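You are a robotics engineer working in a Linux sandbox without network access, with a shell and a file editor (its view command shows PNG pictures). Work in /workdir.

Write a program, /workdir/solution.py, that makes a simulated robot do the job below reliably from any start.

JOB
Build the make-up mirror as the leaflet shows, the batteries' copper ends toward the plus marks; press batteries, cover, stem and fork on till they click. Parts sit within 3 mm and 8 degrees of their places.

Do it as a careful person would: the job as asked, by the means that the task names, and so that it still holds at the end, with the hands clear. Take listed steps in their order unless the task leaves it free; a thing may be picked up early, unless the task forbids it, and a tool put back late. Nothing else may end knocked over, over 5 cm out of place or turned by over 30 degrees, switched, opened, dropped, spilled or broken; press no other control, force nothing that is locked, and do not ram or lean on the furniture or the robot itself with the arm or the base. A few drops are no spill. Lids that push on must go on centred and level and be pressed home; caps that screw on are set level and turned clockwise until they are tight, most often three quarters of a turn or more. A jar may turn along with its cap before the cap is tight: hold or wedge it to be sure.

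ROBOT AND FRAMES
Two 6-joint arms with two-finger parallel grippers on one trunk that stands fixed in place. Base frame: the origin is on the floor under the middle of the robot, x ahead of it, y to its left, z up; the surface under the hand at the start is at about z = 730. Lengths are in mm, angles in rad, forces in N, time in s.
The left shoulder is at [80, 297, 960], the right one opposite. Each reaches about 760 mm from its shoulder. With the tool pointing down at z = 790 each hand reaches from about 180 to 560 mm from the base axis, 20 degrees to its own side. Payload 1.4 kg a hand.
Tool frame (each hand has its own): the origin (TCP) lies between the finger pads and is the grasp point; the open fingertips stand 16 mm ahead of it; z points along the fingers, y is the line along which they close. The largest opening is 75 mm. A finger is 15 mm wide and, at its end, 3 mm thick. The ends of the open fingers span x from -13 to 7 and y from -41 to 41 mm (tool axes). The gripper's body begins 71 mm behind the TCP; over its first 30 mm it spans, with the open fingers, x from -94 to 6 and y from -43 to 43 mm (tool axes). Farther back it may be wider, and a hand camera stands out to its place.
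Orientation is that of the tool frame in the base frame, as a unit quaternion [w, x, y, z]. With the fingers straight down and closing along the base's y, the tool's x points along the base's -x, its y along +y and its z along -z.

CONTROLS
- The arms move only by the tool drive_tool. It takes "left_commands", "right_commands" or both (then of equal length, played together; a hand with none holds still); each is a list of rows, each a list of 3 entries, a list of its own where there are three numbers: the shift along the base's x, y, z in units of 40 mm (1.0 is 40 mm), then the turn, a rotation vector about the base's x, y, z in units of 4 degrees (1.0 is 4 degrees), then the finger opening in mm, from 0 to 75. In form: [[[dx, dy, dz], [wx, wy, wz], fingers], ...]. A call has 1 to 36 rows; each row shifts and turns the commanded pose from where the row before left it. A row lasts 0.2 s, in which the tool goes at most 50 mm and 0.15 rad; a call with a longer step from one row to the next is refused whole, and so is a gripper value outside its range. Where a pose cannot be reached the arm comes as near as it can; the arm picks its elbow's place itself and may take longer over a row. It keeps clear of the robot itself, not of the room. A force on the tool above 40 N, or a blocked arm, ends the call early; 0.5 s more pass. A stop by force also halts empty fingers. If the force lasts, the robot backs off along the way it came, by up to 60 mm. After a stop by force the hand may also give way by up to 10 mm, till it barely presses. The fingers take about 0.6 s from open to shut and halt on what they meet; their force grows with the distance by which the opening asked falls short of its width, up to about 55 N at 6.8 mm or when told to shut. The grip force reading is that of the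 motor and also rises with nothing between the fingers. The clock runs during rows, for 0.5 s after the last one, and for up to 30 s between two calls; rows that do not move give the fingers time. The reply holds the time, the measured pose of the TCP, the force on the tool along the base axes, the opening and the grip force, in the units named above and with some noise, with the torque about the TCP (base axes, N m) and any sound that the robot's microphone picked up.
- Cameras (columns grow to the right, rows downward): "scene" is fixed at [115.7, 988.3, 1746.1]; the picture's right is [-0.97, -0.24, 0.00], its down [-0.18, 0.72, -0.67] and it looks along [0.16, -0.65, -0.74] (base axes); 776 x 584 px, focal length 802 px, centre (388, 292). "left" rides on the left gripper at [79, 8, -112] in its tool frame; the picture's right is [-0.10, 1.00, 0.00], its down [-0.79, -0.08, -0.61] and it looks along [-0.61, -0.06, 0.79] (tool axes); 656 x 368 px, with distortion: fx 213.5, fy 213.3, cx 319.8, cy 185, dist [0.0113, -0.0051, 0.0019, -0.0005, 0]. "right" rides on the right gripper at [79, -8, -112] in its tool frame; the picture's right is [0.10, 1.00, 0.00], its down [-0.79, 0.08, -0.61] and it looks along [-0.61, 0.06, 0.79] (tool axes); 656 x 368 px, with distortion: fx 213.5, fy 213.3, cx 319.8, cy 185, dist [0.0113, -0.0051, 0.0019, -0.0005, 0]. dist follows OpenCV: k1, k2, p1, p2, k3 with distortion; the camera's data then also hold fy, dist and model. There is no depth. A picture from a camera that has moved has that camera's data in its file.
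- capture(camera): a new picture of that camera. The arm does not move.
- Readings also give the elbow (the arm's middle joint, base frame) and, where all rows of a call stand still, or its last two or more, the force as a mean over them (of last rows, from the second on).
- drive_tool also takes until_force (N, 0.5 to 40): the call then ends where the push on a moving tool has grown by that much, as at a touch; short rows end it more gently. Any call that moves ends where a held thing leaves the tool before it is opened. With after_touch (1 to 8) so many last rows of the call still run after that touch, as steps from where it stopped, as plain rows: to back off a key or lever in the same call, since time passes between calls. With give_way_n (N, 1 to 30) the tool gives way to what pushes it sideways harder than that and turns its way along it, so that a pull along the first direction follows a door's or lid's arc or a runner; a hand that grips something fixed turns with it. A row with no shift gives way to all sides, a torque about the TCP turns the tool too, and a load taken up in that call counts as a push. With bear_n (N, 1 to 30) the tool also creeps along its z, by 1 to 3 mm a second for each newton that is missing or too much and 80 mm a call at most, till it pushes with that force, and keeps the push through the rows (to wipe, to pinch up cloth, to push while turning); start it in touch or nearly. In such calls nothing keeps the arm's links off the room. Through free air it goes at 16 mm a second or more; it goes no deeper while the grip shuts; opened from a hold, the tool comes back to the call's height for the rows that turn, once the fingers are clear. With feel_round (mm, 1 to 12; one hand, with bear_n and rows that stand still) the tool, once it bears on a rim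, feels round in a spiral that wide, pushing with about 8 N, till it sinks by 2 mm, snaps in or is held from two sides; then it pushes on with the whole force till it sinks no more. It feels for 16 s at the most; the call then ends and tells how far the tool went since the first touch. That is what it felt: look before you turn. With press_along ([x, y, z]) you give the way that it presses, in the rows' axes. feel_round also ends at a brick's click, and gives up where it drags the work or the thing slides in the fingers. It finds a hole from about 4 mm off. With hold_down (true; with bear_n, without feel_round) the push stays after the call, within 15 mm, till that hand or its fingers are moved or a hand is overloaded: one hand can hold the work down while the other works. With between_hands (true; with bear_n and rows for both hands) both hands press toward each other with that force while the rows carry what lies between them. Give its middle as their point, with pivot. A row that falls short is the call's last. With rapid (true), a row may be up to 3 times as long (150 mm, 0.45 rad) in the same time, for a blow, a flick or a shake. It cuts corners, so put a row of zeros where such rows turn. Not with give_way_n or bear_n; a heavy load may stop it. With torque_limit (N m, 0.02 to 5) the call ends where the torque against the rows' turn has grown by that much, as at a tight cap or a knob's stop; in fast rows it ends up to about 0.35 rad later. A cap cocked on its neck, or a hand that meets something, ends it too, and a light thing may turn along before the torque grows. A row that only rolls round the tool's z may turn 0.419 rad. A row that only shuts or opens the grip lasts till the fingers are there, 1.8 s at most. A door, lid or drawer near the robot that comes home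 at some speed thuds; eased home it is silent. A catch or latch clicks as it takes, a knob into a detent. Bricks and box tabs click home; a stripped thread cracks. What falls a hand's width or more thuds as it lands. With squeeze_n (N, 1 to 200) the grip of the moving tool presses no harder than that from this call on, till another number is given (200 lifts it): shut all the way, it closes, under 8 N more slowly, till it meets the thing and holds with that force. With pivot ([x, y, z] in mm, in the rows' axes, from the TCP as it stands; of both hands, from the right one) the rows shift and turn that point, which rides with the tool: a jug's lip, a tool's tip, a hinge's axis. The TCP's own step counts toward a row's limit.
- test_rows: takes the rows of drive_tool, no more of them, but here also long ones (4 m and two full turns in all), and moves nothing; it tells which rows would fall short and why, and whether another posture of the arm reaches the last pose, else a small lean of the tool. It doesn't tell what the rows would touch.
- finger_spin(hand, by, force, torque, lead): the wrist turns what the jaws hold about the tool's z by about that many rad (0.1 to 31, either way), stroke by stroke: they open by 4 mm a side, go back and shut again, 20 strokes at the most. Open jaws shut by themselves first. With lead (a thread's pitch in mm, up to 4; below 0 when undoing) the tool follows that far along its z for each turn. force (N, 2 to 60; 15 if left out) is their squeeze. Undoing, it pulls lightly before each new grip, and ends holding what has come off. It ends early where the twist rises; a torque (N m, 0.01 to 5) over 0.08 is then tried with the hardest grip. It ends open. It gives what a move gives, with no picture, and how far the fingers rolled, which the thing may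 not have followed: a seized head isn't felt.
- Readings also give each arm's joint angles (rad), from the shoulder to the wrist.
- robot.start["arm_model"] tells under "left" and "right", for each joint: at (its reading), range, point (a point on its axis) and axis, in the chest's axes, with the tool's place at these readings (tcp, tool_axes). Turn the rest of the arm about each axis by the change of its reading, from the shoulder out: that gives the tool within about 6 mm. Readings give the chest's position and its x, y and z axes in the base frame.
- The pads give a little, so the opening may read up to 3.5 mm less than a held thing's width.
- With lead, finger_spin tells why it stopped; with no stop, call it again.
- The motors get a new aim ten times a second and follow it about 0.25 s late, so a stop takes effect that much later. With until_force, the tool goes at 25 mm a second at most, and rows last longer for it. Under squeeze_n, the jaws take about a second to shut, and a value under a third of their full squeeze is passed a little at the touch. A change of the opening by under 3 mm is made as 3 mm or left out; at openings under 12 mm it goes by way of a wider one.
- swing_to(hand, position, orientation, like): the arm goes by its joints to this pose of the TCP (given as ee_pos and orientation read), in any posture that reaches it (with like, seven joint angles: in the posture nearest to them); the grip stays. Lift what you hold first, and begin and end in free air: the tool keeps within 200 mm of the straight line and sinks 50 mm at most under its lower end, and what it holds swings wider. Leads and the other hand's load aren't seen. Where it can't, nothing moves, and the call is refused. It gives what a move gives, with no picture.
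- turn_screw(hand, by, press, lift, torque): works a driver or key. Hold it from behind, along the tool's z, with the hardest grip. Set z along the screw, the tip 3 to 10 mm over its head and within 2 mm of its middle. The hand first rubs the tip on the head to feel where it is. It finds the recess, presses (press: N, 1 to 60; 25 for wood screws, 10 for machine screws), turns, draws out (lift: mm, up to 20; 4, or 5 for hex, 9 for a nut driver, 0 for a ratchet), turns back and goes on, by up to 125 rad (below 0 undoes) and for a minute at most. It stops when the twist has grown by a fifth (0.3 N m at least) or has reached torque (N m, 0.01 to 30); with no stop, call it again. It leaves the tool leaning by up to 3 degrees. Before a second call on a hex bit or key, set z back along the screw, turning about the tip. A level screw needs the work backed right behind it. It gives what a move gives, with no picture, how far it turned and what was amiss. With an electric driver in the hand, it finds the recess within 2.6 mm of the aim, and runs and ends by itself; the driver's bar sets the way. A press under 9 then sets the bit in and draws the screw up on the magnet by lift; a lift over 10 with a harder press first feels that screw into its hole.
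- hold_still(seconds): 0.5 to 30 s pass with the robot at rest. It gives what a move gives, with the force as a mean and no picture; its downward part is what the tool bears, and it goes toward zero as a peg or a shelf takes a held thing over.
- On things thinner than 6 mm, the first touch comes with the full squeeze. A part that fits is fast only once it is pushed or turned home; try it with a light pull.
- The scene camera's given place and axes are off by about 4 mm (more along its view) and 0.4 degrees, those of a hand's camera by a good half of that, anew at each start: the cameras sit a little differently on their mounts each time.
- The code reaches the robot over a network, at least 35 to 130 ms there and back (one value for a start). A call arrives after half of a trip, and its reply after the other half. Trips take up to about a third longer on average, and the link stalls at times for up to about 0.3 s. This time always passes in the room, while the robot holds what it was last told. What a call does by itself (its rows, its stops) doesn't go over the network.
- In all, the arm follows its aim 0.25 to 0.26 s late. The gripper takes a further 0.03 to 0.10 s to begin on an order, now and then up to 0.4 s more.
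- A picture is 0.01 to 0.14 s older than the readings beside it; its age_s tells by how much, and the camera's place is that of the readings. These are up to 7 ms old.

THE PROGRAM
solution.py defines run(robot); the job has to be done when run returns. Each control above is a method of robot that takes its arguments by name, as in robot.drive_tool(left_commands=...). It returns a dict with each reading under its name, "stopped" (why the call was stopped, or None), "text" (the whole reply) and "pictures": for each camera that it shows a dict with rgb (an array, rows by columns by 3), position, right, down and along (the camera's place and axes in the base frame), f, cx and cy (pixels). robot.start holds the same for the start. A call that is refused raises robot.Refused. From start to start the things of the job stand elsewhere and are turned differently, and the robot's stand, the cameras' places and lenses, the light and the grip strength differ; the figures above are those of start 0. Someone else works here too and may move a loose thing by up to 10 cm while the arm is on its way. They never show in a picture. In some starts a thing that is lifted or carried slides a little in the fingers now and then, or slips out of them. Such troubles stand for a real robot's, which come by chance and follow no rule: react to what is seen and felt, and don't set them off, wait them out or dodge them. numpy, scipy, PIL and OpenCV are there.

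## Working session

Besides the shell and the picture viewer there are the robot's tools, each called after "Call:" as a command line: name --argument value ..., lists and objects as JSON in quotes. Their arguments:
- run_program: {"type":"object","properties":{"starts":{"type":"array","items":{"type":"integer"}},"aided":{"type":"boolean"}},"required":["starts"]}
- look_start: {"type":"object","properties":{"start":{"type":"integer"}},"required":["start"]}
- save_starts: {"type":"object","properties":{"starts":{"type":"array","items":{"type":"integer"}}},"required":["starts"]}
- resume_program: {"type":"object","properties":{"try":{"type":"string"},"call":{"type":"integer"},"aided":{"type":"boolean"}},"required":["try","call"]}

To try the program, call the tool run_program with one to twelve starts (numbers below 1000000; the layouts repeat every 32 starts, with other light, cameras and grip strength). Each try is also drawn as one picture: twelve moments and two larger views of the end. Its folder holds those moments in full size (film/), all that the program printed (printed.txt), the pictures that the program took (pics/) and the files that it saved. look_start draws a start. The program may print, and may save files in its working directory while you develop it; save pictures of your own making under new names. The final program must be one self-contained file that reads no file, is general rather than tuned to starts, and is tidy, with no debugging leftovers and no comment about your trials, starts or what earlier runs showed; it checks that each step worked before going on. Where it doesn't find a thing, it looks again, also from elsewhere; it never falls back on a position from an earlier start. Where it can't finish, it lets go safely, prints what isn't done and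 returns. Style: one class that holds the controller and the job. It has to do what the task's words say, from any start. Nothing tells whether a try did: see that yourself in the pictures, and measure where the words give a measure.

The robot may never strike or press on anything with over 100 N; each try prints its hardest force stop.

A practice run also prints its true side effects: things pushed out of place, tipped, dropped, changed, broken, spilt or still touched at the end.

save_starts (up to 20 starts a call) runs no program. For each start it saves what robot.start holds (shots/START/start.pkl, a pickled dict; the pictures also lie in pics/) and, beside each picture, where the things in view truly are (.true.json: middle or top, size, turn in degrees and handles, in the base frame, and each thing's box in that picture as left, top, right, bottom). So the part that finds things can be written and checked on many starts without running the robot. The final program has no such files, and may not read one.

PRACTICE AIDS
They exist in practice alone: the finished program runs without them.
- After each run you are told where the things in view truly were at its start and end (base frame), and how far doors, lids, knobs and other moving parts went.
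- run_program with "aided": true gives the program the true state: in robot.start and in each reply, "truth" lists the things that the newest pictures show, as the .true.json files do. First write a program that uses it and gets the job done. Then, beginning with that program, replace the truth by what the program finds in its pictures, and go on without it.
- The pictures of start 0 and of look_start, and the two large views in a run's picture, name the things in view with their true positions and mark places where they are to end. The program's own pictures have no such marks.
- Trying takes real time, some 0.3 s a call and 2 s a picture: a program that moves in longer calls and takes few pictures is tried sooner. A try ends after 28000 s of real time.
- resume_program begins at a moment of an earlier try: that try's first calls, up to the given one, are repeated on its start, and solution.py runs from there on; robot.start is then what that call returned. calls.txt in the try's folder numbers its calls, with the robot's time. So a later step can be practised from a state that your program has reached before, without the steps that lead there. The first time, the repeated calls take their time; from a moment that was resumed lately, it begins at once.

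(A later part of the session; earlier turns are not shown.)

```bash
cd /workdir && ls && wc -l src/*.py && cat src/a_geo.py src/b_shapes.py
```

```text
__pycache__
build.sh
cache
ck.py
dev.py
dv.py
ed
ex1.py
ld.py
main.py
mont.py
mv.py
near.py
o1.txt
o2.txt
old
pics
px.pkl
resume.txt
runs
s_job.py
shots
solution.py
src
start0
sv.py
t1.py
t10.py
t11.py
t12.py
t13.py
t2.py
t20.py
t21.py
t22.py
t3.py
t30.py
t31.py
t32.py
t33.py
t4.py
t40.py
t41.py
t42.py
t43.py
t44.py
t45.py
t46.py
t47.py
t48.py
t49.py
t5.py
t50.py
t51.py
t52.py
t53.py
t54.py
t55.py
t56.py
t57.py
t58.py
t59.py
t6.py
t60.py
t61.py
t62.py
t63.py
t64.py
t65.py
t7.py
t8.py
t9.py
tab.py
top.py
tr.py
truth.pkl
v
zoom.py
   202 src/a_geo.py
   264 src/b_shapes.py
   362 src/c_vision.py
   367 src/d_motion.py
   234 src/e_look.py
   149 src/f_plan.py
   240 src/g_hand.py
    64 src/h_job.py
  1882 total
"""Builds the make-up mirror with two arms, guided by the cameras on the hands.

Lengths are in mm and angles in rad. A pose is a 4 x 4 matrix; most helpers also take stacks of them.
"""
from contextlib import suppress
from itertools import islice
from types import SimpleNamespace as Record

import cv2
import numpy as np
from scipy.spatial.transform import Rotation

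PI = np.pi
DEG = PI / 180
HANDS = ('left', 'right')
TABLE = 730.0
BOARD = 740.0
TABLE_EDGE = -204.0  # along the board's y
MAP = 950  # how far maps of the room extend


# ---------------------------------------------------------------- poses

def unit(v):
    return v / np.maximum(norm(v)[..., None], 1e-9)


def norm(v):
    return np.sqrt(np.sum(np.square(v), axis=-1))


def pose(R, p):
    R, p = np.asarray(R, float), np.asarray(p, float)
    T = np.zeros(np.broadcast_shapes(R.shape[:-2], p.shape[:-1]) + (4, 4))
    T[..., :3, :3], T[..., :3, 3], T[..., 3, 3] = R, p, 1
    return T


def inverse(T):
    R = np.swapaxes(T[..., :3, :3], -1, -2)
    return pose(R, -(R @ T[..., :3, 3:])[..., 0])


def shift(x=0.0, y=0.0, z=0.0):
    return pose(np.eye(3), np.stack(np.broadcast_arrays(x, y, z), -1))


def turn(axis, angle):
    """A turn about the x (0), y (1) or z (2) axis."""
    T = shift(np.zeros(np.shape(angle)))
    i, j = (axis + 1) % 3, (axis + 2) % 3
    T[..., i, i] = T[..., j, j] = np.cos(angle)
    T[..., j, i] = np.sin(angle)
    T[..., i, j] = -np.sin(angle)
    return T


def twist(d):
    """The pose for [shift, rotation vector]."""
    d = np.asarray(d, float)
    R = Rotation.from_rotvec(d[..., 3:].reshape(-1, 3)).as_matrix()
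    return pose(R.reshape(d.shape[:-1] + (3, 3)), d[..., :3])


def untwist(T):
    w = Rotation.from_matrix(T[..., :3, :3].reshape(-1, 3, 3)).as_rotvec()
    return np.concatenate([T[..., :3, 3], w.reshape(T.shape[:-2] + (3,))], -1)


def carry(T, points):
    """Points (n x 3) moved by a pose or by each of a stack of poses."""
    return points @ np.swapaxes(T[..., :3, :3], -1, -2) + T[..., None, :3, 3]


def grid(*axes):
    """All combinations of the given values, one flat array for each axis."""
    return [a.ravel() for a in np.meshgrid(*axes, indexing='ij')]


def steps(first, last, step):
    return np.arange(first, last + step / 2, step)


# ---------------------------------------------------------------- arms
# Joints: swing, shoulder, elbow, wrist pitch, wrist yaw, wrist roll; the same for both arms.

SHOULDER = {'left': (60.0, 300.0, 960.0), 'right': (60.0, -300.0, 960.0)}
LOWEST = np.array([-2.4, -1.2, 0.52, -1.44, -1.33, -1.96])
HIGHEST = np.array([2.4, 1.9, 2.85, 1.44, 1.33, 1.96])
SLACK = np.array([0.1, 0.1, 0.1, 0.08, 0.15, 0.09])
STIFFNESS = np.array([80e3, 80e3, 80e3, 10e3, 10e3, 10e3])
FRICTION = np.array([0.32, 0.29, 0.2, 0.52, 0.6, 0.62]) * DEG
LOAD_FRICTION = np.array([0, 0.097, 0.095, 0.27, 0.6, 0]) * DEG / 1000
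GIVE = np.array([0.06, 0.038, 0.022, 0.21, 0.15, 0]) * DEG / 1000
PLAY = np.array([0.19, 0.09, 0.11, 0.145, 0.19, 0.065]) * DEG
PLAY_TORQUE = np.array([400, 600, 600, 170, 220, 60])
MOST_WARP = 0.15
WEIGHTS = ((1, (0, 0, 132), 14.4), (2, (120, 0, 55), 9.6), (3, (20, 0, -60), 4.6), (4, (0, 0, -30), 3.9), (6, (-40, 0, -85), 7.8))
HIGH = np.array([0, -0.2, 1.75, 1.2, 0, 0])
JOINT_AXES = (2, 1, 1, 1, 0, 2)
TOOL = shift(-44, 0, -166.3) @ turn(1, PI)


def other_hand(hand):
    return HANDS[hand == 'left']


def joints_from_reading(hand, angles):
    a = np.array(angles, float)[[0, 1, 3, 4, 5, 6]]
    side = 1 if hand == 'left' else -1
    return np.array([-side * a[0], a[1], a[2], a[3], side * (a[4] - PI / 2), side * a[5]])


def links(hand, q):
    """The frames of the six links and of the tool."""
    offsets = (SHOULDER[hand], (20, 0, 0), (0, 0, 264), (245, 0, 60), (0, 0, -74), (0, 0, 0))
    zeros = (0, 0, PI / 2, PI / 2, 0, 0)
    frames, T = [], np.eye(4)
    for k in range(6):
        T = T @ shift(*offsets[k]) @ turn(JOINT_AXES[k], q[..., k] - zeros[k])
        frames.append(T)
    return frames + [T @ TOOL]


def forward(hand, q):
    return links(hand, q)[-1]


def backward(hand, T):
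    """The joint angles for a tool pose; a pose beyond reach gives an elbow angle out of range."""
    W = T @ inverse(TOOL)
    x, y, z = np.moveaxis(W[..., :3, 3] - SHOULDER[hand], -1, 0)
    swing = np.arctan2(y, x)
    Q = turn(2, -swing) @ W
    pitch = np.arctan2(Q[..., 0, 2], Q[..., 2, 2])
    out, up = np.hypot(x, y) - 20 + 74 * np.sin(pitch), z + 74 * np.cos(pitch)
    upper, fore, crook = 264, np.hypot(245, 60), np.arctan2(60, 245)
    bend = np.arccos(np.clip((out ** 2 + up ** 2 - upper ** 2 - fore ** 2) / (2 * upper * fore), -1, 1))
    lean = np.arctan2(out, up) - np.arctan2(fore * np.sin(bend), upper + fore * np.cos(bend))
    return np.stack([swing, lean, bend + crook, pitch - lean - bend - crook + PI,
                     -np.arcsin(np.clip(Q[..., 1, 2], -1, 1)), np.arctan2(Q[..., 1, 0], Q[..., 1, 1])], -1)


def leeway(q):
    """How far the nearest joint is from its limit; negative beyond it."""
    return np.minimum(q - LOWEST, HIGHEST - q).min(-1)


def warp(hand, q, foot):
    """The change of the joints that goes with a small twist of the arm's foot; that of a stretched arm is limited."""
    at = shift(*SHOULDER[hand])
    by = (backward(hand, at @ twist(foot / 1000) @ inverse(at) @ forward(hand, q)) - q) * 1000
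    return by * MOST_WARP / np.maximum(np.abs(by).max(-1, keepdims=True), MOST_WARP)


def flex(torques):
    """How far the motors run ahead of their joints under these torques."""
    return GIVE * torques + PLAY * np.tanh(torques / PLAY_TORQUE)


def jacobian(hand, q, point):
    """How a point that rides with the tool shifts and turns with each joint (6 x 6)."""
    frames = links(hand, q)
    axes = np.array([frames[k][:3, JOINT_AXES[k]] for k in range(6)])
    return np.vstack([np.cross(axes, point - np.array([f[:3, 3] for f in frames[:6]])).T, axes.T])


def burden(hand, q):
    """The torque of the arm's own weight on each joint."""
    frames = links(hand, q)
    weights = [(k, carry(frames[k], np.array([at]))[0], np.array([0, 0, -load])) for k, at, load in WEIGHTS]
    return np.array([sum(np.cross(at - frames[j][:3, 3], force) @ frames[j][:3, JOINT_AXES[j]] for k, at, force in weights if k >= j)
                     for j in range(6)])


def hand_balls(hand, gap):
    """Balls [x, y, z, radius] in the tool's frame that stand for the hand; those of the fingers have no radius."""
    z = np.r_[steps(-4, 16, 4), steps(-60, -10, 10)]
    slanted = np.interp(z, [-45, -42, -35, -20, 0, 16], [-94, -75, -55, -34, -14, -3])
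    outline = np.vstack([np.c_[7 + 0 * z, z], np.c_[slanted, z], np.c_[(7 + slanted) / 2, z],
                         [[-27, -13], [-41, -25], [-55, -35], [-80, -43], [-94, -45]]])
    thick = np.interp(outline[:, 1], [-50, -40, -20, 0, 16], [26, 21, 12, 5, 2.5])
    balls = [np.c_[outline[:, 0], s * (gap / 2 + t), outline[:, 1], 0 * thick] for s in (-1, 1) for t in (0 * thick, thick)]
    x, y = grid(steps(-86, -2, 14), steps(-35, 35, 14))
    balls.append(np.c_[x, y, 0 * x - 74, 0 * x + 10])
    side = 8 if hand == 'left' else -8
    balls.append([[-44, 0, z, 31] for z in (-100, -125, -150, -175)] + [[-80, 0, -95, 18], [87, side, -121, 18]]
                 + [[x, side * x / 87, -121, 9] for x in (-5, 10, 25, 40, 55, 70)])
    return np.vstack(balls)


ARM_BALLS = {1: np.array([[0, 0, 0, 66]] + [[0, 0, z, 48] for z in (60, 130, 200, 264)], float),
             2: np.array([[35, 0, 55, 52]] + [[x, 0, 60, 42] for x in (90, 130, 170, 210, 245)], float),
             3: np.array([[0, 0, -35, 38], [0, 0, -74, 38], [45, 0, -74, 35], [70, 0, -74, 38]], float)}


def arm_balls(hand, q, on_tool):
    """Centres and radii of the balls of an arm in the postures q, with those that ride on its tool."""
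    frames = links(hand, q)
    groups = [(frames[k], b) for k, b in ARM_BALLS.items()] + [(frames[-1], on_tool)]
    return np.concatenate([carry(T, b[:, :3]) for T, b in groups], -2), np.concatenate([b[:, 3] for _, b in groups])


# ---------------------------------------------------------------- shapes
# A shape is a list of convex solids and a table of short bits of edge. The columns of the table are:
# place, direction, the normals of the two faces that meet there, material, length.

PLAIN, PINK, BLUE, WHITE, BRASS, GREEN, COPPER, STEEL, INK = range(9)


def edge_bits(starts, ends, first, second, material, step):
    rows = [np.zeros((0, 14))]
    for a, b, m, n in zip(starts, ends, first, second):
        length = norm(b - a)
        count = max(1, round(length / step))
        if length > 0.3:
            rows += [np.r_[a + (b - a) * u, (b - a) / length, m, n, material, length / count] for u in (np.arange(count) + 0.5) / count]
    return np.vstack(rows)


def loft(low, high, material=PLAIN, edges='lhs', step=2.5):
    """The convex solid between two rings of corners; edges names those that show: low, high, sides."""
    next_low, next_high = np.roll(low, -1, 0), np.roll(high, -1, 0)
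    sides = unit(np.cross(next_high - low, high - next_low))
    bottom, top = (s * unit(np.cross(a - a[0], b - a[0]).sum(0)) + 0 * sides
                   for s, a, b in ((-1, low, next_low), (1, high, next_high)))
    corners, normals = np.vstack([low, high]), np.vstack([sides, bottom[:1], top[:1]])
    kinds = {'l': (low, next_low, sides, bottom), 'h': (high, next_high, sides, top), 's': (low, high, np.roll(sides, 1, 0), sides)}
    bits = [np.zeros((0, 14))] + [edge_bits(*kinds[k], material, step) for k in edges]
    solid = Record(planes=np.c_[normals, (corners @ normals.T).max(0)], corners=corners, material=material)
    return Record(solids=[solid], bits=np.vstack(bits))


def outline(corners, material=PLAIN, normal=(0, 0, 1), step=2.5):
    """A closed line that shows on a face."""
    normals = np.array(normal, float) + 0 * corners
    return Record(solids=[], bits=edge_bits(corners, np.roll(corners, -1, 0), normals, normals, material, step))


def circle(radius, z, count=32):
    a = (np.arange(count) + 0.5) * 2 * PI / count
    return np.c_[radius * np.cos(a), radius * np.sin(a), z + 0 * a]


def oblong(x, y, z):
    (x0, x1), (y0, y1) = (sorted(v) if np.ndim(v) else (-v, v) for v in (x, y))
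    return np.array([[x0, y0, z], [x1, y0, z], [x1, y1, z], [x0, y1, z]], float)


def box(x, y, z, *look, **more):
    """Each of x, y and z is a range, or the half of one about zero."""
    z0, z1 = z if np.ndim(z) else (-z, z)
    return loft(oblong(x, y, z0), oblong(x, y, z1), *look, **more)


def cone(r0, z0, r1, z1, *look, count=32, **more):
    return loft(circle(r0, z0, count), circle(r1, z1, count), *look, **more)


def placed(T, shape):
    R = T[:3, :3]
    bits = shape.bits.copy()
    bits[:, :12] = (bits[:, :12].reshape(-1, 3) @ R.T).reshape(-1, 12)
    bits[:, :3] += T[:3, 3]
    solids = [Record(planes=np.c_[s.planes[:, :3] @ R.T, s.planes[:, 3] + s.planes[:, :3] @ R.T @ T[:3, 3]],
                     corners=carry(T, s.corners), material=s.material) for s in shape.solids]
    return Record(solids=solids, bits=bits)


def joined(*shapes):
    solids = [s for shape in shapes for s in shape.solids]
    corners = np.vstack([s.corners for s in solids])
    return Record(solids=solids, bits=np.vstack([s.bits for s in shapes]), planes=np.vstack([s.planes for s in solids]),
                  firsts=np.cumsum([0] + [len(s.planes) for s in solids[:-1]]), corners=corners, low=corners.min(0), high=corners.max(0))


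def distance(shape, points):
    """A lower bound of the distance from the shape; negative inside it."""
    return np.maximum.reduceat(points @ shape.planes[:, :3].T - shape.planes[:, 3], shape.firsts, -1).min(-1)


def screened(shape, points, eye, grow):
    """Which of the points the shape, grown by so much, hides from the eye."""
    height = points @ shape.planes[:, :3].T - shape.planes[:, 3] - grow
    rise = (eye - points) @ shape.planes[:, :3].T
    rise[np.abs(rise) < 1e-9] = 1e-9
    crossing = -height / rise
    enter = np.maximum.reduceat(np.where(rise < 0, crossing, 0), shape.firsts, -1)
    leave = np.minimum.reduceat(np.where(rise > 0, crossing, 1), shape.firsts, -1)
    return (np.maximum(enter, 0) < np.minimum(leave, 1)).any(-1)


def peg_shape(x, y, low, high, material=STEEL):
    return [box(x, y, (low, high - 1.5), material, 'hs', 1.5), loft(oblong(x, y, high - 1.5), oblong(x - 1.4, y - 1.4, high), material, 'h', 1.5)]


def base_shape():
    """x runs from the batteries to the ring for the dish."""
    def rim(z):
        return np.vstack([circle(22, z)[8 * k:8 * k + 8] + (83 * sx, 33 * sy, 0) for k, (sx, sy) in enumerate([(1, 1), (-1, 1), (-1, -1), (1, -1)])])
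    pieces = [loft(rim(0.8), rim(21.7), PINK), *peg_shape(6, 6, 22, 37), placed(shift(64), cone(27.7, 22, 27.7, 28, count=16, edges=''))]
    pieces += [placed(shift(64), outline(circle(r, z), PLAIN, circle(out, 0))) for r, out in ((24.8, -1), (27.7, 1)) for z in (22, 28)]
    cross = np.vstack([carry(turn(2, k * PI / 2), np.array([[5, -1.2, 22], [5, 1.2, 22], [1.2, 1.2, 22]])) for k in range(4)])
    for s in (-1, 1):
        pieces += [placed(shift(-42, 37 * s), outline(cross, INK, step=1.5)), placed(shift(-86, 37 * s), outline(oblong(5, 1.2, 22), INK, step=1.5)),
                   box((-64 + 26 * s, -64 + 30 * s), 24, (22, 36))]
        for y in (-13, 13):
            cradle = [box(3, 7.4, (22, 26), PLAIN, 'h')] + [box(3, (7.4 * t, 10.4 * t), (22, 33.5), PLAIN, 'hs') for t in (-1, 1)]
            pieces += [placed(shift(-64 + 17 * s, y), piece) for piece in cradle]
    return joined(*pieces)


def fork_shape():
    pieces = [cone(13, 0, 13, 18.2, BRASS), box(72, 8.2, (18.2, 26), BRASS), SOCKET]
    for s in (-1, 1):
        pieces.append(box((62 * s, 72 * s), 9, (26, 78), BRASS, 's'))
        pieces += [placed(shift(67 * s, y), piece) for y in (-6.25, 6.25) for piece in peg_shape(5, 2.75, 78, 100, BRASS)]
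    return joined(*pieces)


def mirror_shape():
    disc = [cone(55, -7, 55, 7, PINK, count=64)] + [outline(circle(45, 7.3 * s, 64), PLAIN, (0, 0, s)) for s in (-1, 1)]
    pin = []
    for x0, x1, y, material in ((54, 61.5, 6, PINK), (61.5, 71, 3, STEEL)):
        rings = [oblong((x0, x1 - bevel), y - bevel, z) for z, bevel in ((-10, 1.4), (-8.5, 0), (8.5, 0), (10, 1.4))]
        pin += [loft(low, high, material, edges, 1.5) for low, high, edges in zip(rings, rings[1:], ('l', 'lhs', 'h'))]
    return joined(*[placed(turn(0, PI / 2), piece) for piece in disc], *[placed(turn(2, a), piece) for a in (0, PI) for piece in pin])


def finger_shape(gap):
    """Both fingers and the body behind them, in the tool's frame."""
    levels = [oblong((x, 7), (0, t), z) for z, x, t in ((-62, -94, 26), (-42, -75, 22), (-20, -34, 12), (0, -14, 5), (16, -3, 2.5))]
    pieces = [loft(a, b, edges='') for a, b in zip(levels, levels[1:])]
    return joined(*[placed(shift(0, gap / 2), p) for p in pieces], *[placed(np.diag([1, -1, 1, 1]) @ shift(0, gap / 2), p) for p in pieces],
                  box((-94, 6), 43, (-105, -62), edges=''))


SOCKET = outline(oblong(6.3, 6.3, 0), PLAIN, (0, 0, -1), 1.5)
STEM_ENDS = [*peg_shape(6, 6, 84, 99), SOCKET]
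SHAPES = {
    'board': joined(loft(oblong(228, 48, -10), oblong(328.5, 148.3, 0), BLUE, 'h', 5), box(330, 150, (-10, 0), edges='')),
    'fittings': joined(box((-236, -224), (84, 96), (0, 12)), *[box((x - 3, x + 3), (y - 10.5, y + 10.5), (0, 12)) for x in (-232, -198) for y in (-55, -105)]),
    'base': base_shape(),
    'battery': joined(*[placed(turn(1, PI / 2), piece) for piece in (cone(7, -25, 7, 10, GREEN, count=24), cone(7, 10, 7, 24, COPPER, 'hs', count=24))]),
    'cover': joined(box(33.5, 27.5, (0, 23.6), WHITE)),
    'dish': joined(cone(23.3, 0, 23.3, 6, WHITE, 'ls'), cone(23.3, 6, 28.7, 24, WHITE, 'hs'), outline(circle(25.2, 24))),
    'stem': joined(cone(15, 0, 15, 18, BRASS), cone(15, 18, 9, 26, BRASS, 'hs'), cone(9, 26, 9, 78, BRASS, 's'), cone(9, 78, 13, 82, BRASS, 'ls'),
                   cone(13, 82, 13, 84, BRASS), *STEM_ENDS),
    'fork': fork_shape(),
    'mirror': mirror_shape(),
    'rack': joined(*[box((62 * s, 72 * s), 9, (0, 62)) for s in (-1, 1)]),
    'leaflet': joined(loft(oblong(210, (-96, -93), 0), oblong(210, (49, 52), 265), WHITE), box(110, (-90, 96), (0, 3), edges='')),
    'stand': joined(box((-110, 165), 470, (780, 846), edges=''), box((-70, 30), 50, (846, 1800), edges='')),
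    'unseen parts': joined(box((150, 1200), 900, (700, 860), edges='')),
    'unseen leaflet': joined(loft(oblong((520, 1200), 900, 730), oblong((670, 1200), 900, 1000), edges='')),
}
STEM_SQUARES = joined(Record(solids=SHAPES['stem'].solids, bits=joined(*STEM_ENDS).bits))
RACK = shift(225, 85)  # on the board
SCREENING = ('base', 'battery', 'cover', 'dish', 'stem', 'fork', 'mirror', 'rack', 'leaflet', 'stand')

# How well a thing's outline has to fit a picture for it to count as seen.
LEAST_SCORE = {'board': 0.3, 'base': 0.28, 'battery': 0.24, 'cover': 0.3, 'dish': 0.28, 'stem': 0.17, 'fork': 0.2, 'mirror': 0.25}

# The ways in which a thing lies on level ground, each with the turn about the vertical after which it looks the same.
RESTS = {
    'base': [(np.eye(4), 360)],
    'battery': [(shift(z=7), 360)],
    'cover': [(np.eye(4), 180)],
    'dish': [(np.eye(4), 10)],
    'stem': [(shift(-45, 0, 15) @ turn(1, PI / 2), 360), (np.eye(4), 90)],
    'fork': [(shift(0, 40, 13) @ turn(0, PI / 2), 360), (np.eye(4), 180)],
    'mirror': [(shift(z=7) @ turn(0, PI / 2), 180)],
}


def middle_of(kind, T):
    return carry(T, SHAPES[kind].bits[:, :3].mean(0, keepdims=True))[..., 0, :]


def tipped(kind, T):
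    """The pose T of a resting part, and after it poses in which the part is tipped up on an edge and falls back to it."""
    lean, way = grid(np.array([9, 18]) * DEG, steps(0, 315, 45) * DEG)
    middle = shift(*middle_of(kind, T))
    poses = middle @ np.vstack([np.eye(4)[None], turn(2, way) @ turn(0, lean) @ turn(2, -way)]) @ inverse(middle) @ T
    lowest = carry(poses, SHAPES[kind].corners)[..., 2].min(1)
    return shift(z=lowest[0] - lowest) @ poses


def surface_balls(kind, T):
    """Points spread over the edges of a part that has the pose T, as balls with no radius."""
    points = SHAPES[kind].bits[:, :3]
    points = points[np.unique(np.floor(points / 9), axis=0, return_index=True)[1]]
    return np.c_[carry(T, points), np.zeros(len(points))]



# ---------------------------------------------------------------- how the parts are held and where they go

PARTS = {'first battery': 'battery', 'second battery': 'battery', 'cover': 'cover', 'dish': 'dish', 'stem': 'stem', 'fork': 'fork', 'mirror': 'mirror'}
DOWN = turn(0, PI)

# The turns that leave a part as good as it was.
ALIKE = {'battery': turn(0, steps(-60, 60, 10) * DEG), 'dish': turn(2, steps(0, 350, 10) * DEG), 'stem': turn(2, steps(0, 270, 90) * DEG),
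         **{kind: turn(2, np.array([0, PI])) for kind in ('cover', 'fork', 'mirror')}}

# For each kind of part: the lift that frees it where it starts; the heights over its seat at which it meets the rim and
# below which the seat has caught it; how much wider than it the fingers open to take it and to let it go; how hard they
# squeeze; its weight; the height in it at which it is pressed, if it clicks; how hard it may be pressed while it is held.
HANDLING = {kind: Record(**dict(zip(('frees', 'rim', 'caught', 'take', 'leave', 'squeeze', 'weight', 'top', 'bears'), values))) for kind, values in {
    'battery': (8, 10, 6.8, 18, 7, 45, 0.25, 7, 33),
    'cover': (8, 14, 9.5, 20, 14, 25, 0.3, 24, 23),
    'dish': (8, 6, 3.3, 18, 14, 15, 0.3, None, 0),
    'stem': (8, 15, 9.5, 24, 16, 200, 1.0, 99, 23),
    'fork': (8, 15, 9.5, 22, 16, 200, 0.9, 26, 0),
    'mirror': (24, 22, 14, 22, 18, 50, 1.4, None, 0)}.items()}
PRESSES = (3, 8, 13, 18, 23, 28, 33)

# By how many degrees the fingers may come at a part aslant: about the tool's x, and about its z.
SLANTS = {'battery': ((0,), steps(-24, 24, 12)), 'cover': (steps(-16, 16, 8), (-8, 0, 8)), 'dish': (steps(-20, 20, 10), (0,)),
          'stem': ((0,), steps(-30, 30, 10)), 'fork': ((-12, 0, 12), steps(-24, 24, 12)), 'mirror': (steps(-12, 12, 6), steps(-12, 12, 6))}
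HOVER = 12.0
BACK = 45.0
DETOUR = 1.5


def pinches(frames, width, tilts, depth, cost=0.0, seats=True):
    """Holds that pinch each frame's origin along its y, so far ahead of the TCP, with the tool tilted from the frame's z."""
    frames = frames.reshape(-1, 4, 4)
    k, tilt, flip = grid(np.arange(len(frames)), tilts, (0, PI))
    holds = np.zeros(len(k), [('pose', float, (4, 4)), ('width', float), ('depth', float), ('cost', float), ('seats', bool)])
    holds['pose'] = frames[k] @ turn(1, tilt * DEG) @ turn(2, flip) @ shift(z=-depth)
    holds['width'], holds['depth'], holds['cost'], holds['seats'] = width, depth, np.broadcast_to(cost, len(frames))[k], seats
    return holds


def grips(kind):
    """The ways to hold a part. Each has the tool's pose in the part's frame; some are only good for moving it about."""
    quarter = turn(2, PI / 2)
    if kind == 'battery':
        along, roll = grid((-4, 0, 4), steps(-30, 30, 10))
        ends, rolls = grid((-20, -14, 0, 14, 20), (-24, -12, 0, 12, 24))
        aside, lean = grid((-4, 0, 4), (-12, 0, 12))
        holds = [pinches(shift(along) @ turn(0, roll * DEG) @ DOWN, 14, steps(-36, 36, 12), 10, 0.05 * np.abs(along)),
                 pinches(shift(ends) @ turn(0, rolls * DEG) @ DOWN, 14, steps(-63, 63, 7), 10, 0.3 + (ends / 20) ** 4, False),
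                 pinches(shift(0, aside) @ quarter @ turn(0, lean * DEG) @ DOWN, 50, steps(-60, 60, 10), 10, 0.5 + 0.2 * np.abs(aside), False)]
    elif kind == 'cover':
        holds = [pinches(shift(z=16) @ T @ DOWN, width, steps(-48, 48, 8), 8, cost) for T, width, cost in ((np.eye(4), 55, 0), (quarter, 67, 2.0))]
    elif kind == 'dish':
        around = turn(2, steps(0, 345, 15) * DEG)
        holds = [pinches(shift(z=22) @ around[:12] @ DOWN, 57, steps(-60, 60, 10), 4),
                 pinches(around @ shift(0, 26, 18) @ turn(0, -0.2) @ DOWN, 3, steps(-60, 60, 15), 10, 1.0, False)]
    elif kind == 'stem':
        height, around = grid((42, 54, 66), steps(0, 350, 10))
        holds = [pinches(shift(z=height) @ turn(2, around * DEG) @ turn(1, PI / 2), 18, steps(-50, 60, 10), 5, 0.5),
                 pinches(shift(z=9) @ turn(2, steps(0, 345, 15) * DEG) @ turn(1, PI / 2), 30, steps(-60, 60, 15), 6, 1.0, False),
                 pinches(shift(z=92) @ np.array([np.eye(4), quarter]) @ DOWN, 12, steps(-30, 30, 10), 10)]
    elif kind == 'fork':
        side, height = grid((-67, 67), (45, 58, 70))
        holds = [pinches(shift(side, 0, height) @ quarter @ DOWN, 10, steps(-140, 140, 10), 7, 0.5 + 0.01 * (height - 45)),
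                 pinches(shift(np.array([-38, 38]), 0, 23) @ turn(0, PI / 2), 8, np.r_[steps(-45, 45, 15), steps(135, 225, 15)], 8, 1.0, False)]
    else:
        around = steps(-70, 70, 10)
        holds = [pinches(turn(1, around * DEG) @ shift(z=49) @ DOWN, 14, steps(-70, 70, 10), 4, (around / 60) ** 2)]
    holds, points = np.concatenate(holds), SHAPES[kind].bits[::3, :3]
    hands = {width: finger_shape(width + 1.5) for width in np.unique(holds['width'])}
    return holds[[kind == 'dish' or distance(hands[h['width']], carry(inverse(h['pose']), points)).min() > 0 for h in holds]]
```

```bash
cd /workdir && cat src/f_plan.py src/h_job.py
```

```text
    # ------------------------------------------------------------ planning

    def seats(self, name):
        """The poses in which a part sits right."""
        on, place = self.seat_of[name]
        return self.where(on) @ place @ ALIKE[PARTS[name]]

    def strain(self, hand, tools, lift):
        """A cost for tool poses, by their tilt and by the joints' leeway there, when lifted and when drawn back."""
        room = self.leeway(hand, backward(hand, np.stack([tools, shift(z=lift) @ tools, tools @ shift(z=-BACK)]))).min(0) + 0.04
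        tilt = np.arccos(np.clip(-tools[..., 2, 2], -1, 1))
        return np.where(room > 0, 0.8 * tilt ** 2 + 0.06 / (np.abs(room) + 0.04), np.inf)

    def crowding(self, hand, tools, openings, lift, scenery):
        """A cost for tool poses by how near they bring the empty hand to the things around."""
        costs = np.zeros(len(tools))
        for opening in np.unique(openings):
            T, on_tool = tools[openings == opening], hand_balls(hand, opening)
            room = np.full(len(T), 9.0)
            for stop in (T, T @ shift(z=-BACK / 3), T @ shift(z=-BACK), shift(z=lift) @ T):
                i = room > 1
                room[i] = np.minimum(room[i], self.clearance(hand, backward(hand, stop[i]), on_tool, scenery, True, 9.0, 4.0))
            costs[openings == opening] = np.where(room > 1, 4 / np.maximum(room, 1) - 4 / 9, np.inf)
        return costs

    def sunk(self, name, tools, openings):
        """How far the tools have to be drawn back from a part so that the open fingertips stay just off the ground."""
        x, side, out = grid((-3, 7), (-1, 1), (0, 2.5))
        tips = np.stack(np.broadcast_arrays(x, side * (openings[..., None] / 2 + out), 16.0), -1)
        tips = carry(tools, tips)
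        short = (ground(self.floor(name), tips) + 0.6 - tips[..., 2]).max(-1)
        return np.maximum(short, 0) / np.maximum(-tools[..., 2, 2], 0.2)

    def cheapest(self, hand, tools, openings, costs, lift, scenery):
        """Of each row of tool poses the cheapest that has room: its cost with strain and crowding, and its column."""
        tries = np.full(costs.shape, np.inf)
        ok = np.isfinite(costs)
        tries[ok] = costs[ok] + self.strain(hand, tools[ok], lift)
        best, columns = np.full(len(tools), np.inf), np.zeros(len(tools), int)
        for rank, column in enumerate(np.argsort(tries, 1).T[:30]):
            if rank >= 8 and np.isfinite(best).sum() >= min(len(best), 10):
                break
            bounds = tries[np.arange(len(column)), column]
            i = np.flatnonzero(bounds < np.minimum(best - 0.3, best.min() + 2.5))
            j = column[i]
            total = bounds[i] + self.crowding(hand, tools[i, j], openings[i, j], lift, scenery)
            columns[i], best[i] = np.where(total < best[i], j, columns[i]), np.minimum(total, best[i])
        return best, columns

    def picks(self, hand, name, T, holds, askew=False):
        """The ways to take a part that has the pose T: holds with their costs, and the tool's pose and opening for each.
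        If askew, the fingers may also come at it aslant, so that it turns to them as they shut."""
        kind = PARTS[name]
        slants = (*SLANTS[kind], (0, 2.5)) if askew else ((0,),) * 3
        roll, yaw, shy, more = grid(*slants, HANDLING[kind].take * np.array([1, 0.6, 0.35]))
        depths, openings = holds['depth'][:, None], np.minimum(holds['width'][:, None] + np.rint(more), 75)
        tools = T @ holds['pose'][:, None] @ shift(z=depths) @ turn(0, roll * DEG) @ turn(2, yaw * DEG) @ shift(z=-depths)
        back = np.maximum(self.sunk(name, tools, openings), shy)
        tools = tools @ shift(z=-back)
        costs = holds['cost'][:, None] + 0.07 * np.hypot(roll, yaw) + 1.2 * (1 - more / more.max())
        costs = costs + 0.1 * shy + 0.15 * np.maximum(depths + back - 11, 0) ** 2
        eyes = (tools @ shift(z=-BACK / 2) @ self.eye(hand))[..., :3, 3]
        costs += 1.5 * screened(SHAPES['stand'], eyes.reshape(-1, 3), middle_of(kind, T), 8.0).reshape(costs.shape)
        for failed in self.failed_holds:
            costs += 2.0 * (failed.hand == hand) * (norm(untwist(inverse(failed.tool) @ tools) / spread(15, 25)) < 1)
        scenery = self.scenery(name)
        if kind != 'dish':
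            scenery[name] = SHAPES[kind], T
        costs, j = self.cheapest(hand, tools, openings, np.where(depths + back < 14, costs, np.inf), HANDLING[kind].frees, scenery)
        i = np.flatnonzero(np.isfinite(costs))
        holds = holds[i]
        holds['cost'], holds['pose'] = costs[i], holds['pose'] @ shift(z=-back[i, j[i]])
        return Record(hand=hand, holds=holds, tools=tools[i, j[i]], openings=openings[i, j[i]])

    def placings(self, hand, name, places, holds, seated):
        """For each hold, the cost of letting the part go at the best of the places, and which place that is."""
        how = HANDLING[PARTS[name]]
        tools = shift(z=2.5 * bool(self.held(hand))) @ places[None] @ holds['pose'][:, None]
        openings = np.minimum(holds['width'] + how.leave, 75)[:, None] + np.zeros(len(places))
        fine = holds['seats'][:, None] if seated else self.sunk(name, tools, openings) < 0.8
        awkward = 1.5 * ramp((tools @ self.eye(hand))[..., 2, 2], -0.5, 0) if seated else 8 * norm(untwist(inverse(places[0]) @ places)[:, 3:])
        return self.cheapest(hand, tools, openings, np.where(fine, holds['cost'][:, None] + awkward, np.inf),
                             how.rim + HOVER if seated else HOVER, self.scenery(name))

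    def spots(self, name, count=600):
        """Poses in which the part can be set down on the board, away from all else."""
        kind, draw = PARTS[name], self.random.uniform
        rests = np.array([rest for rest, _ in RESTS[kind]])[self.random.integers(len(RESTS[kind]), size=count)]
        if kind in ('battery', 'stem'):
            rolls = turn(0, draw(-1, 1, count) * (0.9 if kind == 'battery' else PI) * (np.abs(rests[:, 2, 3]) > 1))
            rests = shift(z=rests[:, 2, 3]) @ rolls @ shift(z=-rests[:, 2, 3]) @ rests
        spots = self.where('board') @ shift(draw(-290, 290, count), draw(-125, 125, count)) @ turn(2, draw(0, 2 * PI, count)) @ rests
        points = carry(spots, surface_balls(kind, np.eye(4))[:, :3])
        free = (np.abs(carry(inverse(self.where('board')), points)[..., :2]) < (320, 140)).all((1, 2))
        for shape, T in self.scenery(name, 'board').values():
            free[free] = distance(shape, carry(inverse(T), points[free])).min(1) > 18
        return spots[free]

    def best_move(self, name, starts, places, seated):
        moves = [Record(cost=np.inf)]
        for start in starts:
            if len(start.holds):
                costs, where = self.placings(start.hand, name, places, start.holds, seated)
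                k = np.argmin(costs)
                moves.append(Record(cost=costs[k], hand=start.hand, hold=start.holds[k], tool=start.tools[k], opening=start.openings[k],
                                    goal=places[where[k]], seated=seated))
        return min(moves, key=lambda m: m.cost)

    def best_detour(self, name, starts):
        """The best move to a spot from which the part is easier to seat."""
        grips, spots, ends = self.grips[PARTS[name]], self.spots(name), {}
        for hand in HANDS:
            costs = self.placings(hand, name, self.seats(name), grips, True)[0]
            ends[hand] = grips[np.isfinite(costs)]
            ends[hand]['cost'] = costs[np.isfinite(costs)]

        def guess(hand, holds):
            holds = holds[np.argsort(holds['cost'] + self.random.exponential(3.0, len(holds)))[:120]]
            tools = spots[:, None] @ holds['pose']
            costs = self.strain(hand, tools, HOVER) + holds['cost'] + 3.0 * (self.sunk(name, tools, holds['width'] + 10) > 1.5)
            return costs.min(1, initial=99.0)

        guesses = np.min([guess(s.hand, s.holds) for s in starts], 0) + np.min([guess(h, ends[h]) for h in HANDS], 0)
        moves = [Record(cost=np.inf)]
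        for spot in spots[np.argsort(guesses)[:8]]:
            moves.append(self.best_move(name, starts, tipped(PARTS[name], spot), False))
            moves[-1].cost += DETOUR + min(self.picks(h, name, spot, ends[h]).holds['cost'].min(initial=30.0) for h in HANDS if len(ends[h]))
        return min(moves, key=lambda m: m.cost)

    def plan_move(self, name):
        """The best next move of a part: with which hand and hold, and whether to its seat or to a spot on the way there."""
        kind, holder = PARTS[name], self.things[name].anchor
        best = Record(cost=np.inf)
        if kind == 'battery' and holder not in HANDS:
            self.reckon_turned(name, turn(0, -np.arctan2(*self.where(name)[2, 1:3])))
        for askew in (False, True):
            if holder in HANDS:
                holds = np.array([self.hold])
                holds['pose'], holds['cost'] = inverse(self.on_anchor(name)), 0
                starts = [Record(hand=holder, holds=holds, tools=[None], openings=[None])]
            else:
                starts = [self.picks(h, name, self.where(name), self.grips[kind], askew) for h in HANDS]
            best = min(best, self.best_move(name, starts, self.seats(name), True), key=lambda m: m.cost)
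            if best.cost > DETOUR + 1.2 and kind in RESTS and any(len(s.holds) for s in starts):
                best = min(best, self.best_detour(name, starts), key=lambda m: m.cost)
            if best.cost < 6:
                break
        return best

    # ------------------------------------------------------------ the job

    def back_off(self):
        """Takes each hand that is close to something away from it."""
        for hand in HANDS:
            if self.clearance(hand, self.posture(hand)[None], alone=True)[0] < 12:
                away, T = steps(0, BACK, 15), self.tool(hand)
                with suppress(Failure):
                    self.withdraw(hand, shift(z=away) @ T if self.held(hand) else T @ shift(z=-away))

    def advance(self, name):
        """Takes the next step toward having a part in its seat."""
        in_hand = name in map(self.held, HANDS)
        if in_hand:
            self.check_grip(name)
        for lost in ('base', name):
            if lost in self.lost:
                return self.find(lost)
        if not in_hand and (self.heard_click or self.finishing_tries < 3 and self.sits_within(name, 4, 8, 12)):
            return self.finish(name)
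        move = self.plan_move(name)
        if np.isinf(move.cost):
            if in_hand:
                self.put_back(name)
            raise self.lose(name, 'cannot be moved by either hand')
        if not in_hand:
            self.take(name, move)
        elif move.seated:
            self.seat(name, move.goal)
        else:
            self.set_down(name, move.goal)

    def install(self, name):
        """Gets a part into its seat, trying anew after each trouble."""
        self.failed_holds, self.heard_click, self.finishing_tries, troubles = [], False, 0, []
        for _ in range(60):
            try:
                self.advance(name)
            except Failure as trouble:
                troubles.append(str(trouble))
                self.back_off()
            if name in self.done:
                return
            if len(troubles) > 11:
                break
        raise Failure('; '.join(dict.fromkeys(troubles)))

    def build(self):
        try:
            self.take_stock(self.survey())
            for name in PARTS:
                self.install(name)
            self.done.remove('dish')
            self.install('dish')
        except (Failure, self.robot.Refused) as trouble:
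            print('Giving up: %s.' % trouble)
        for hand in HANDS:
            with suppress(Failure, self.robot.Refused):
                if self.held(hand):
                    self.put_back(self.held(hand))
                self.park(hand)
        if PARTS.keys() - self.done:
            print('Not fitted: %s.' % ', '.join(name for name in PARTS if name not in self.done))
```

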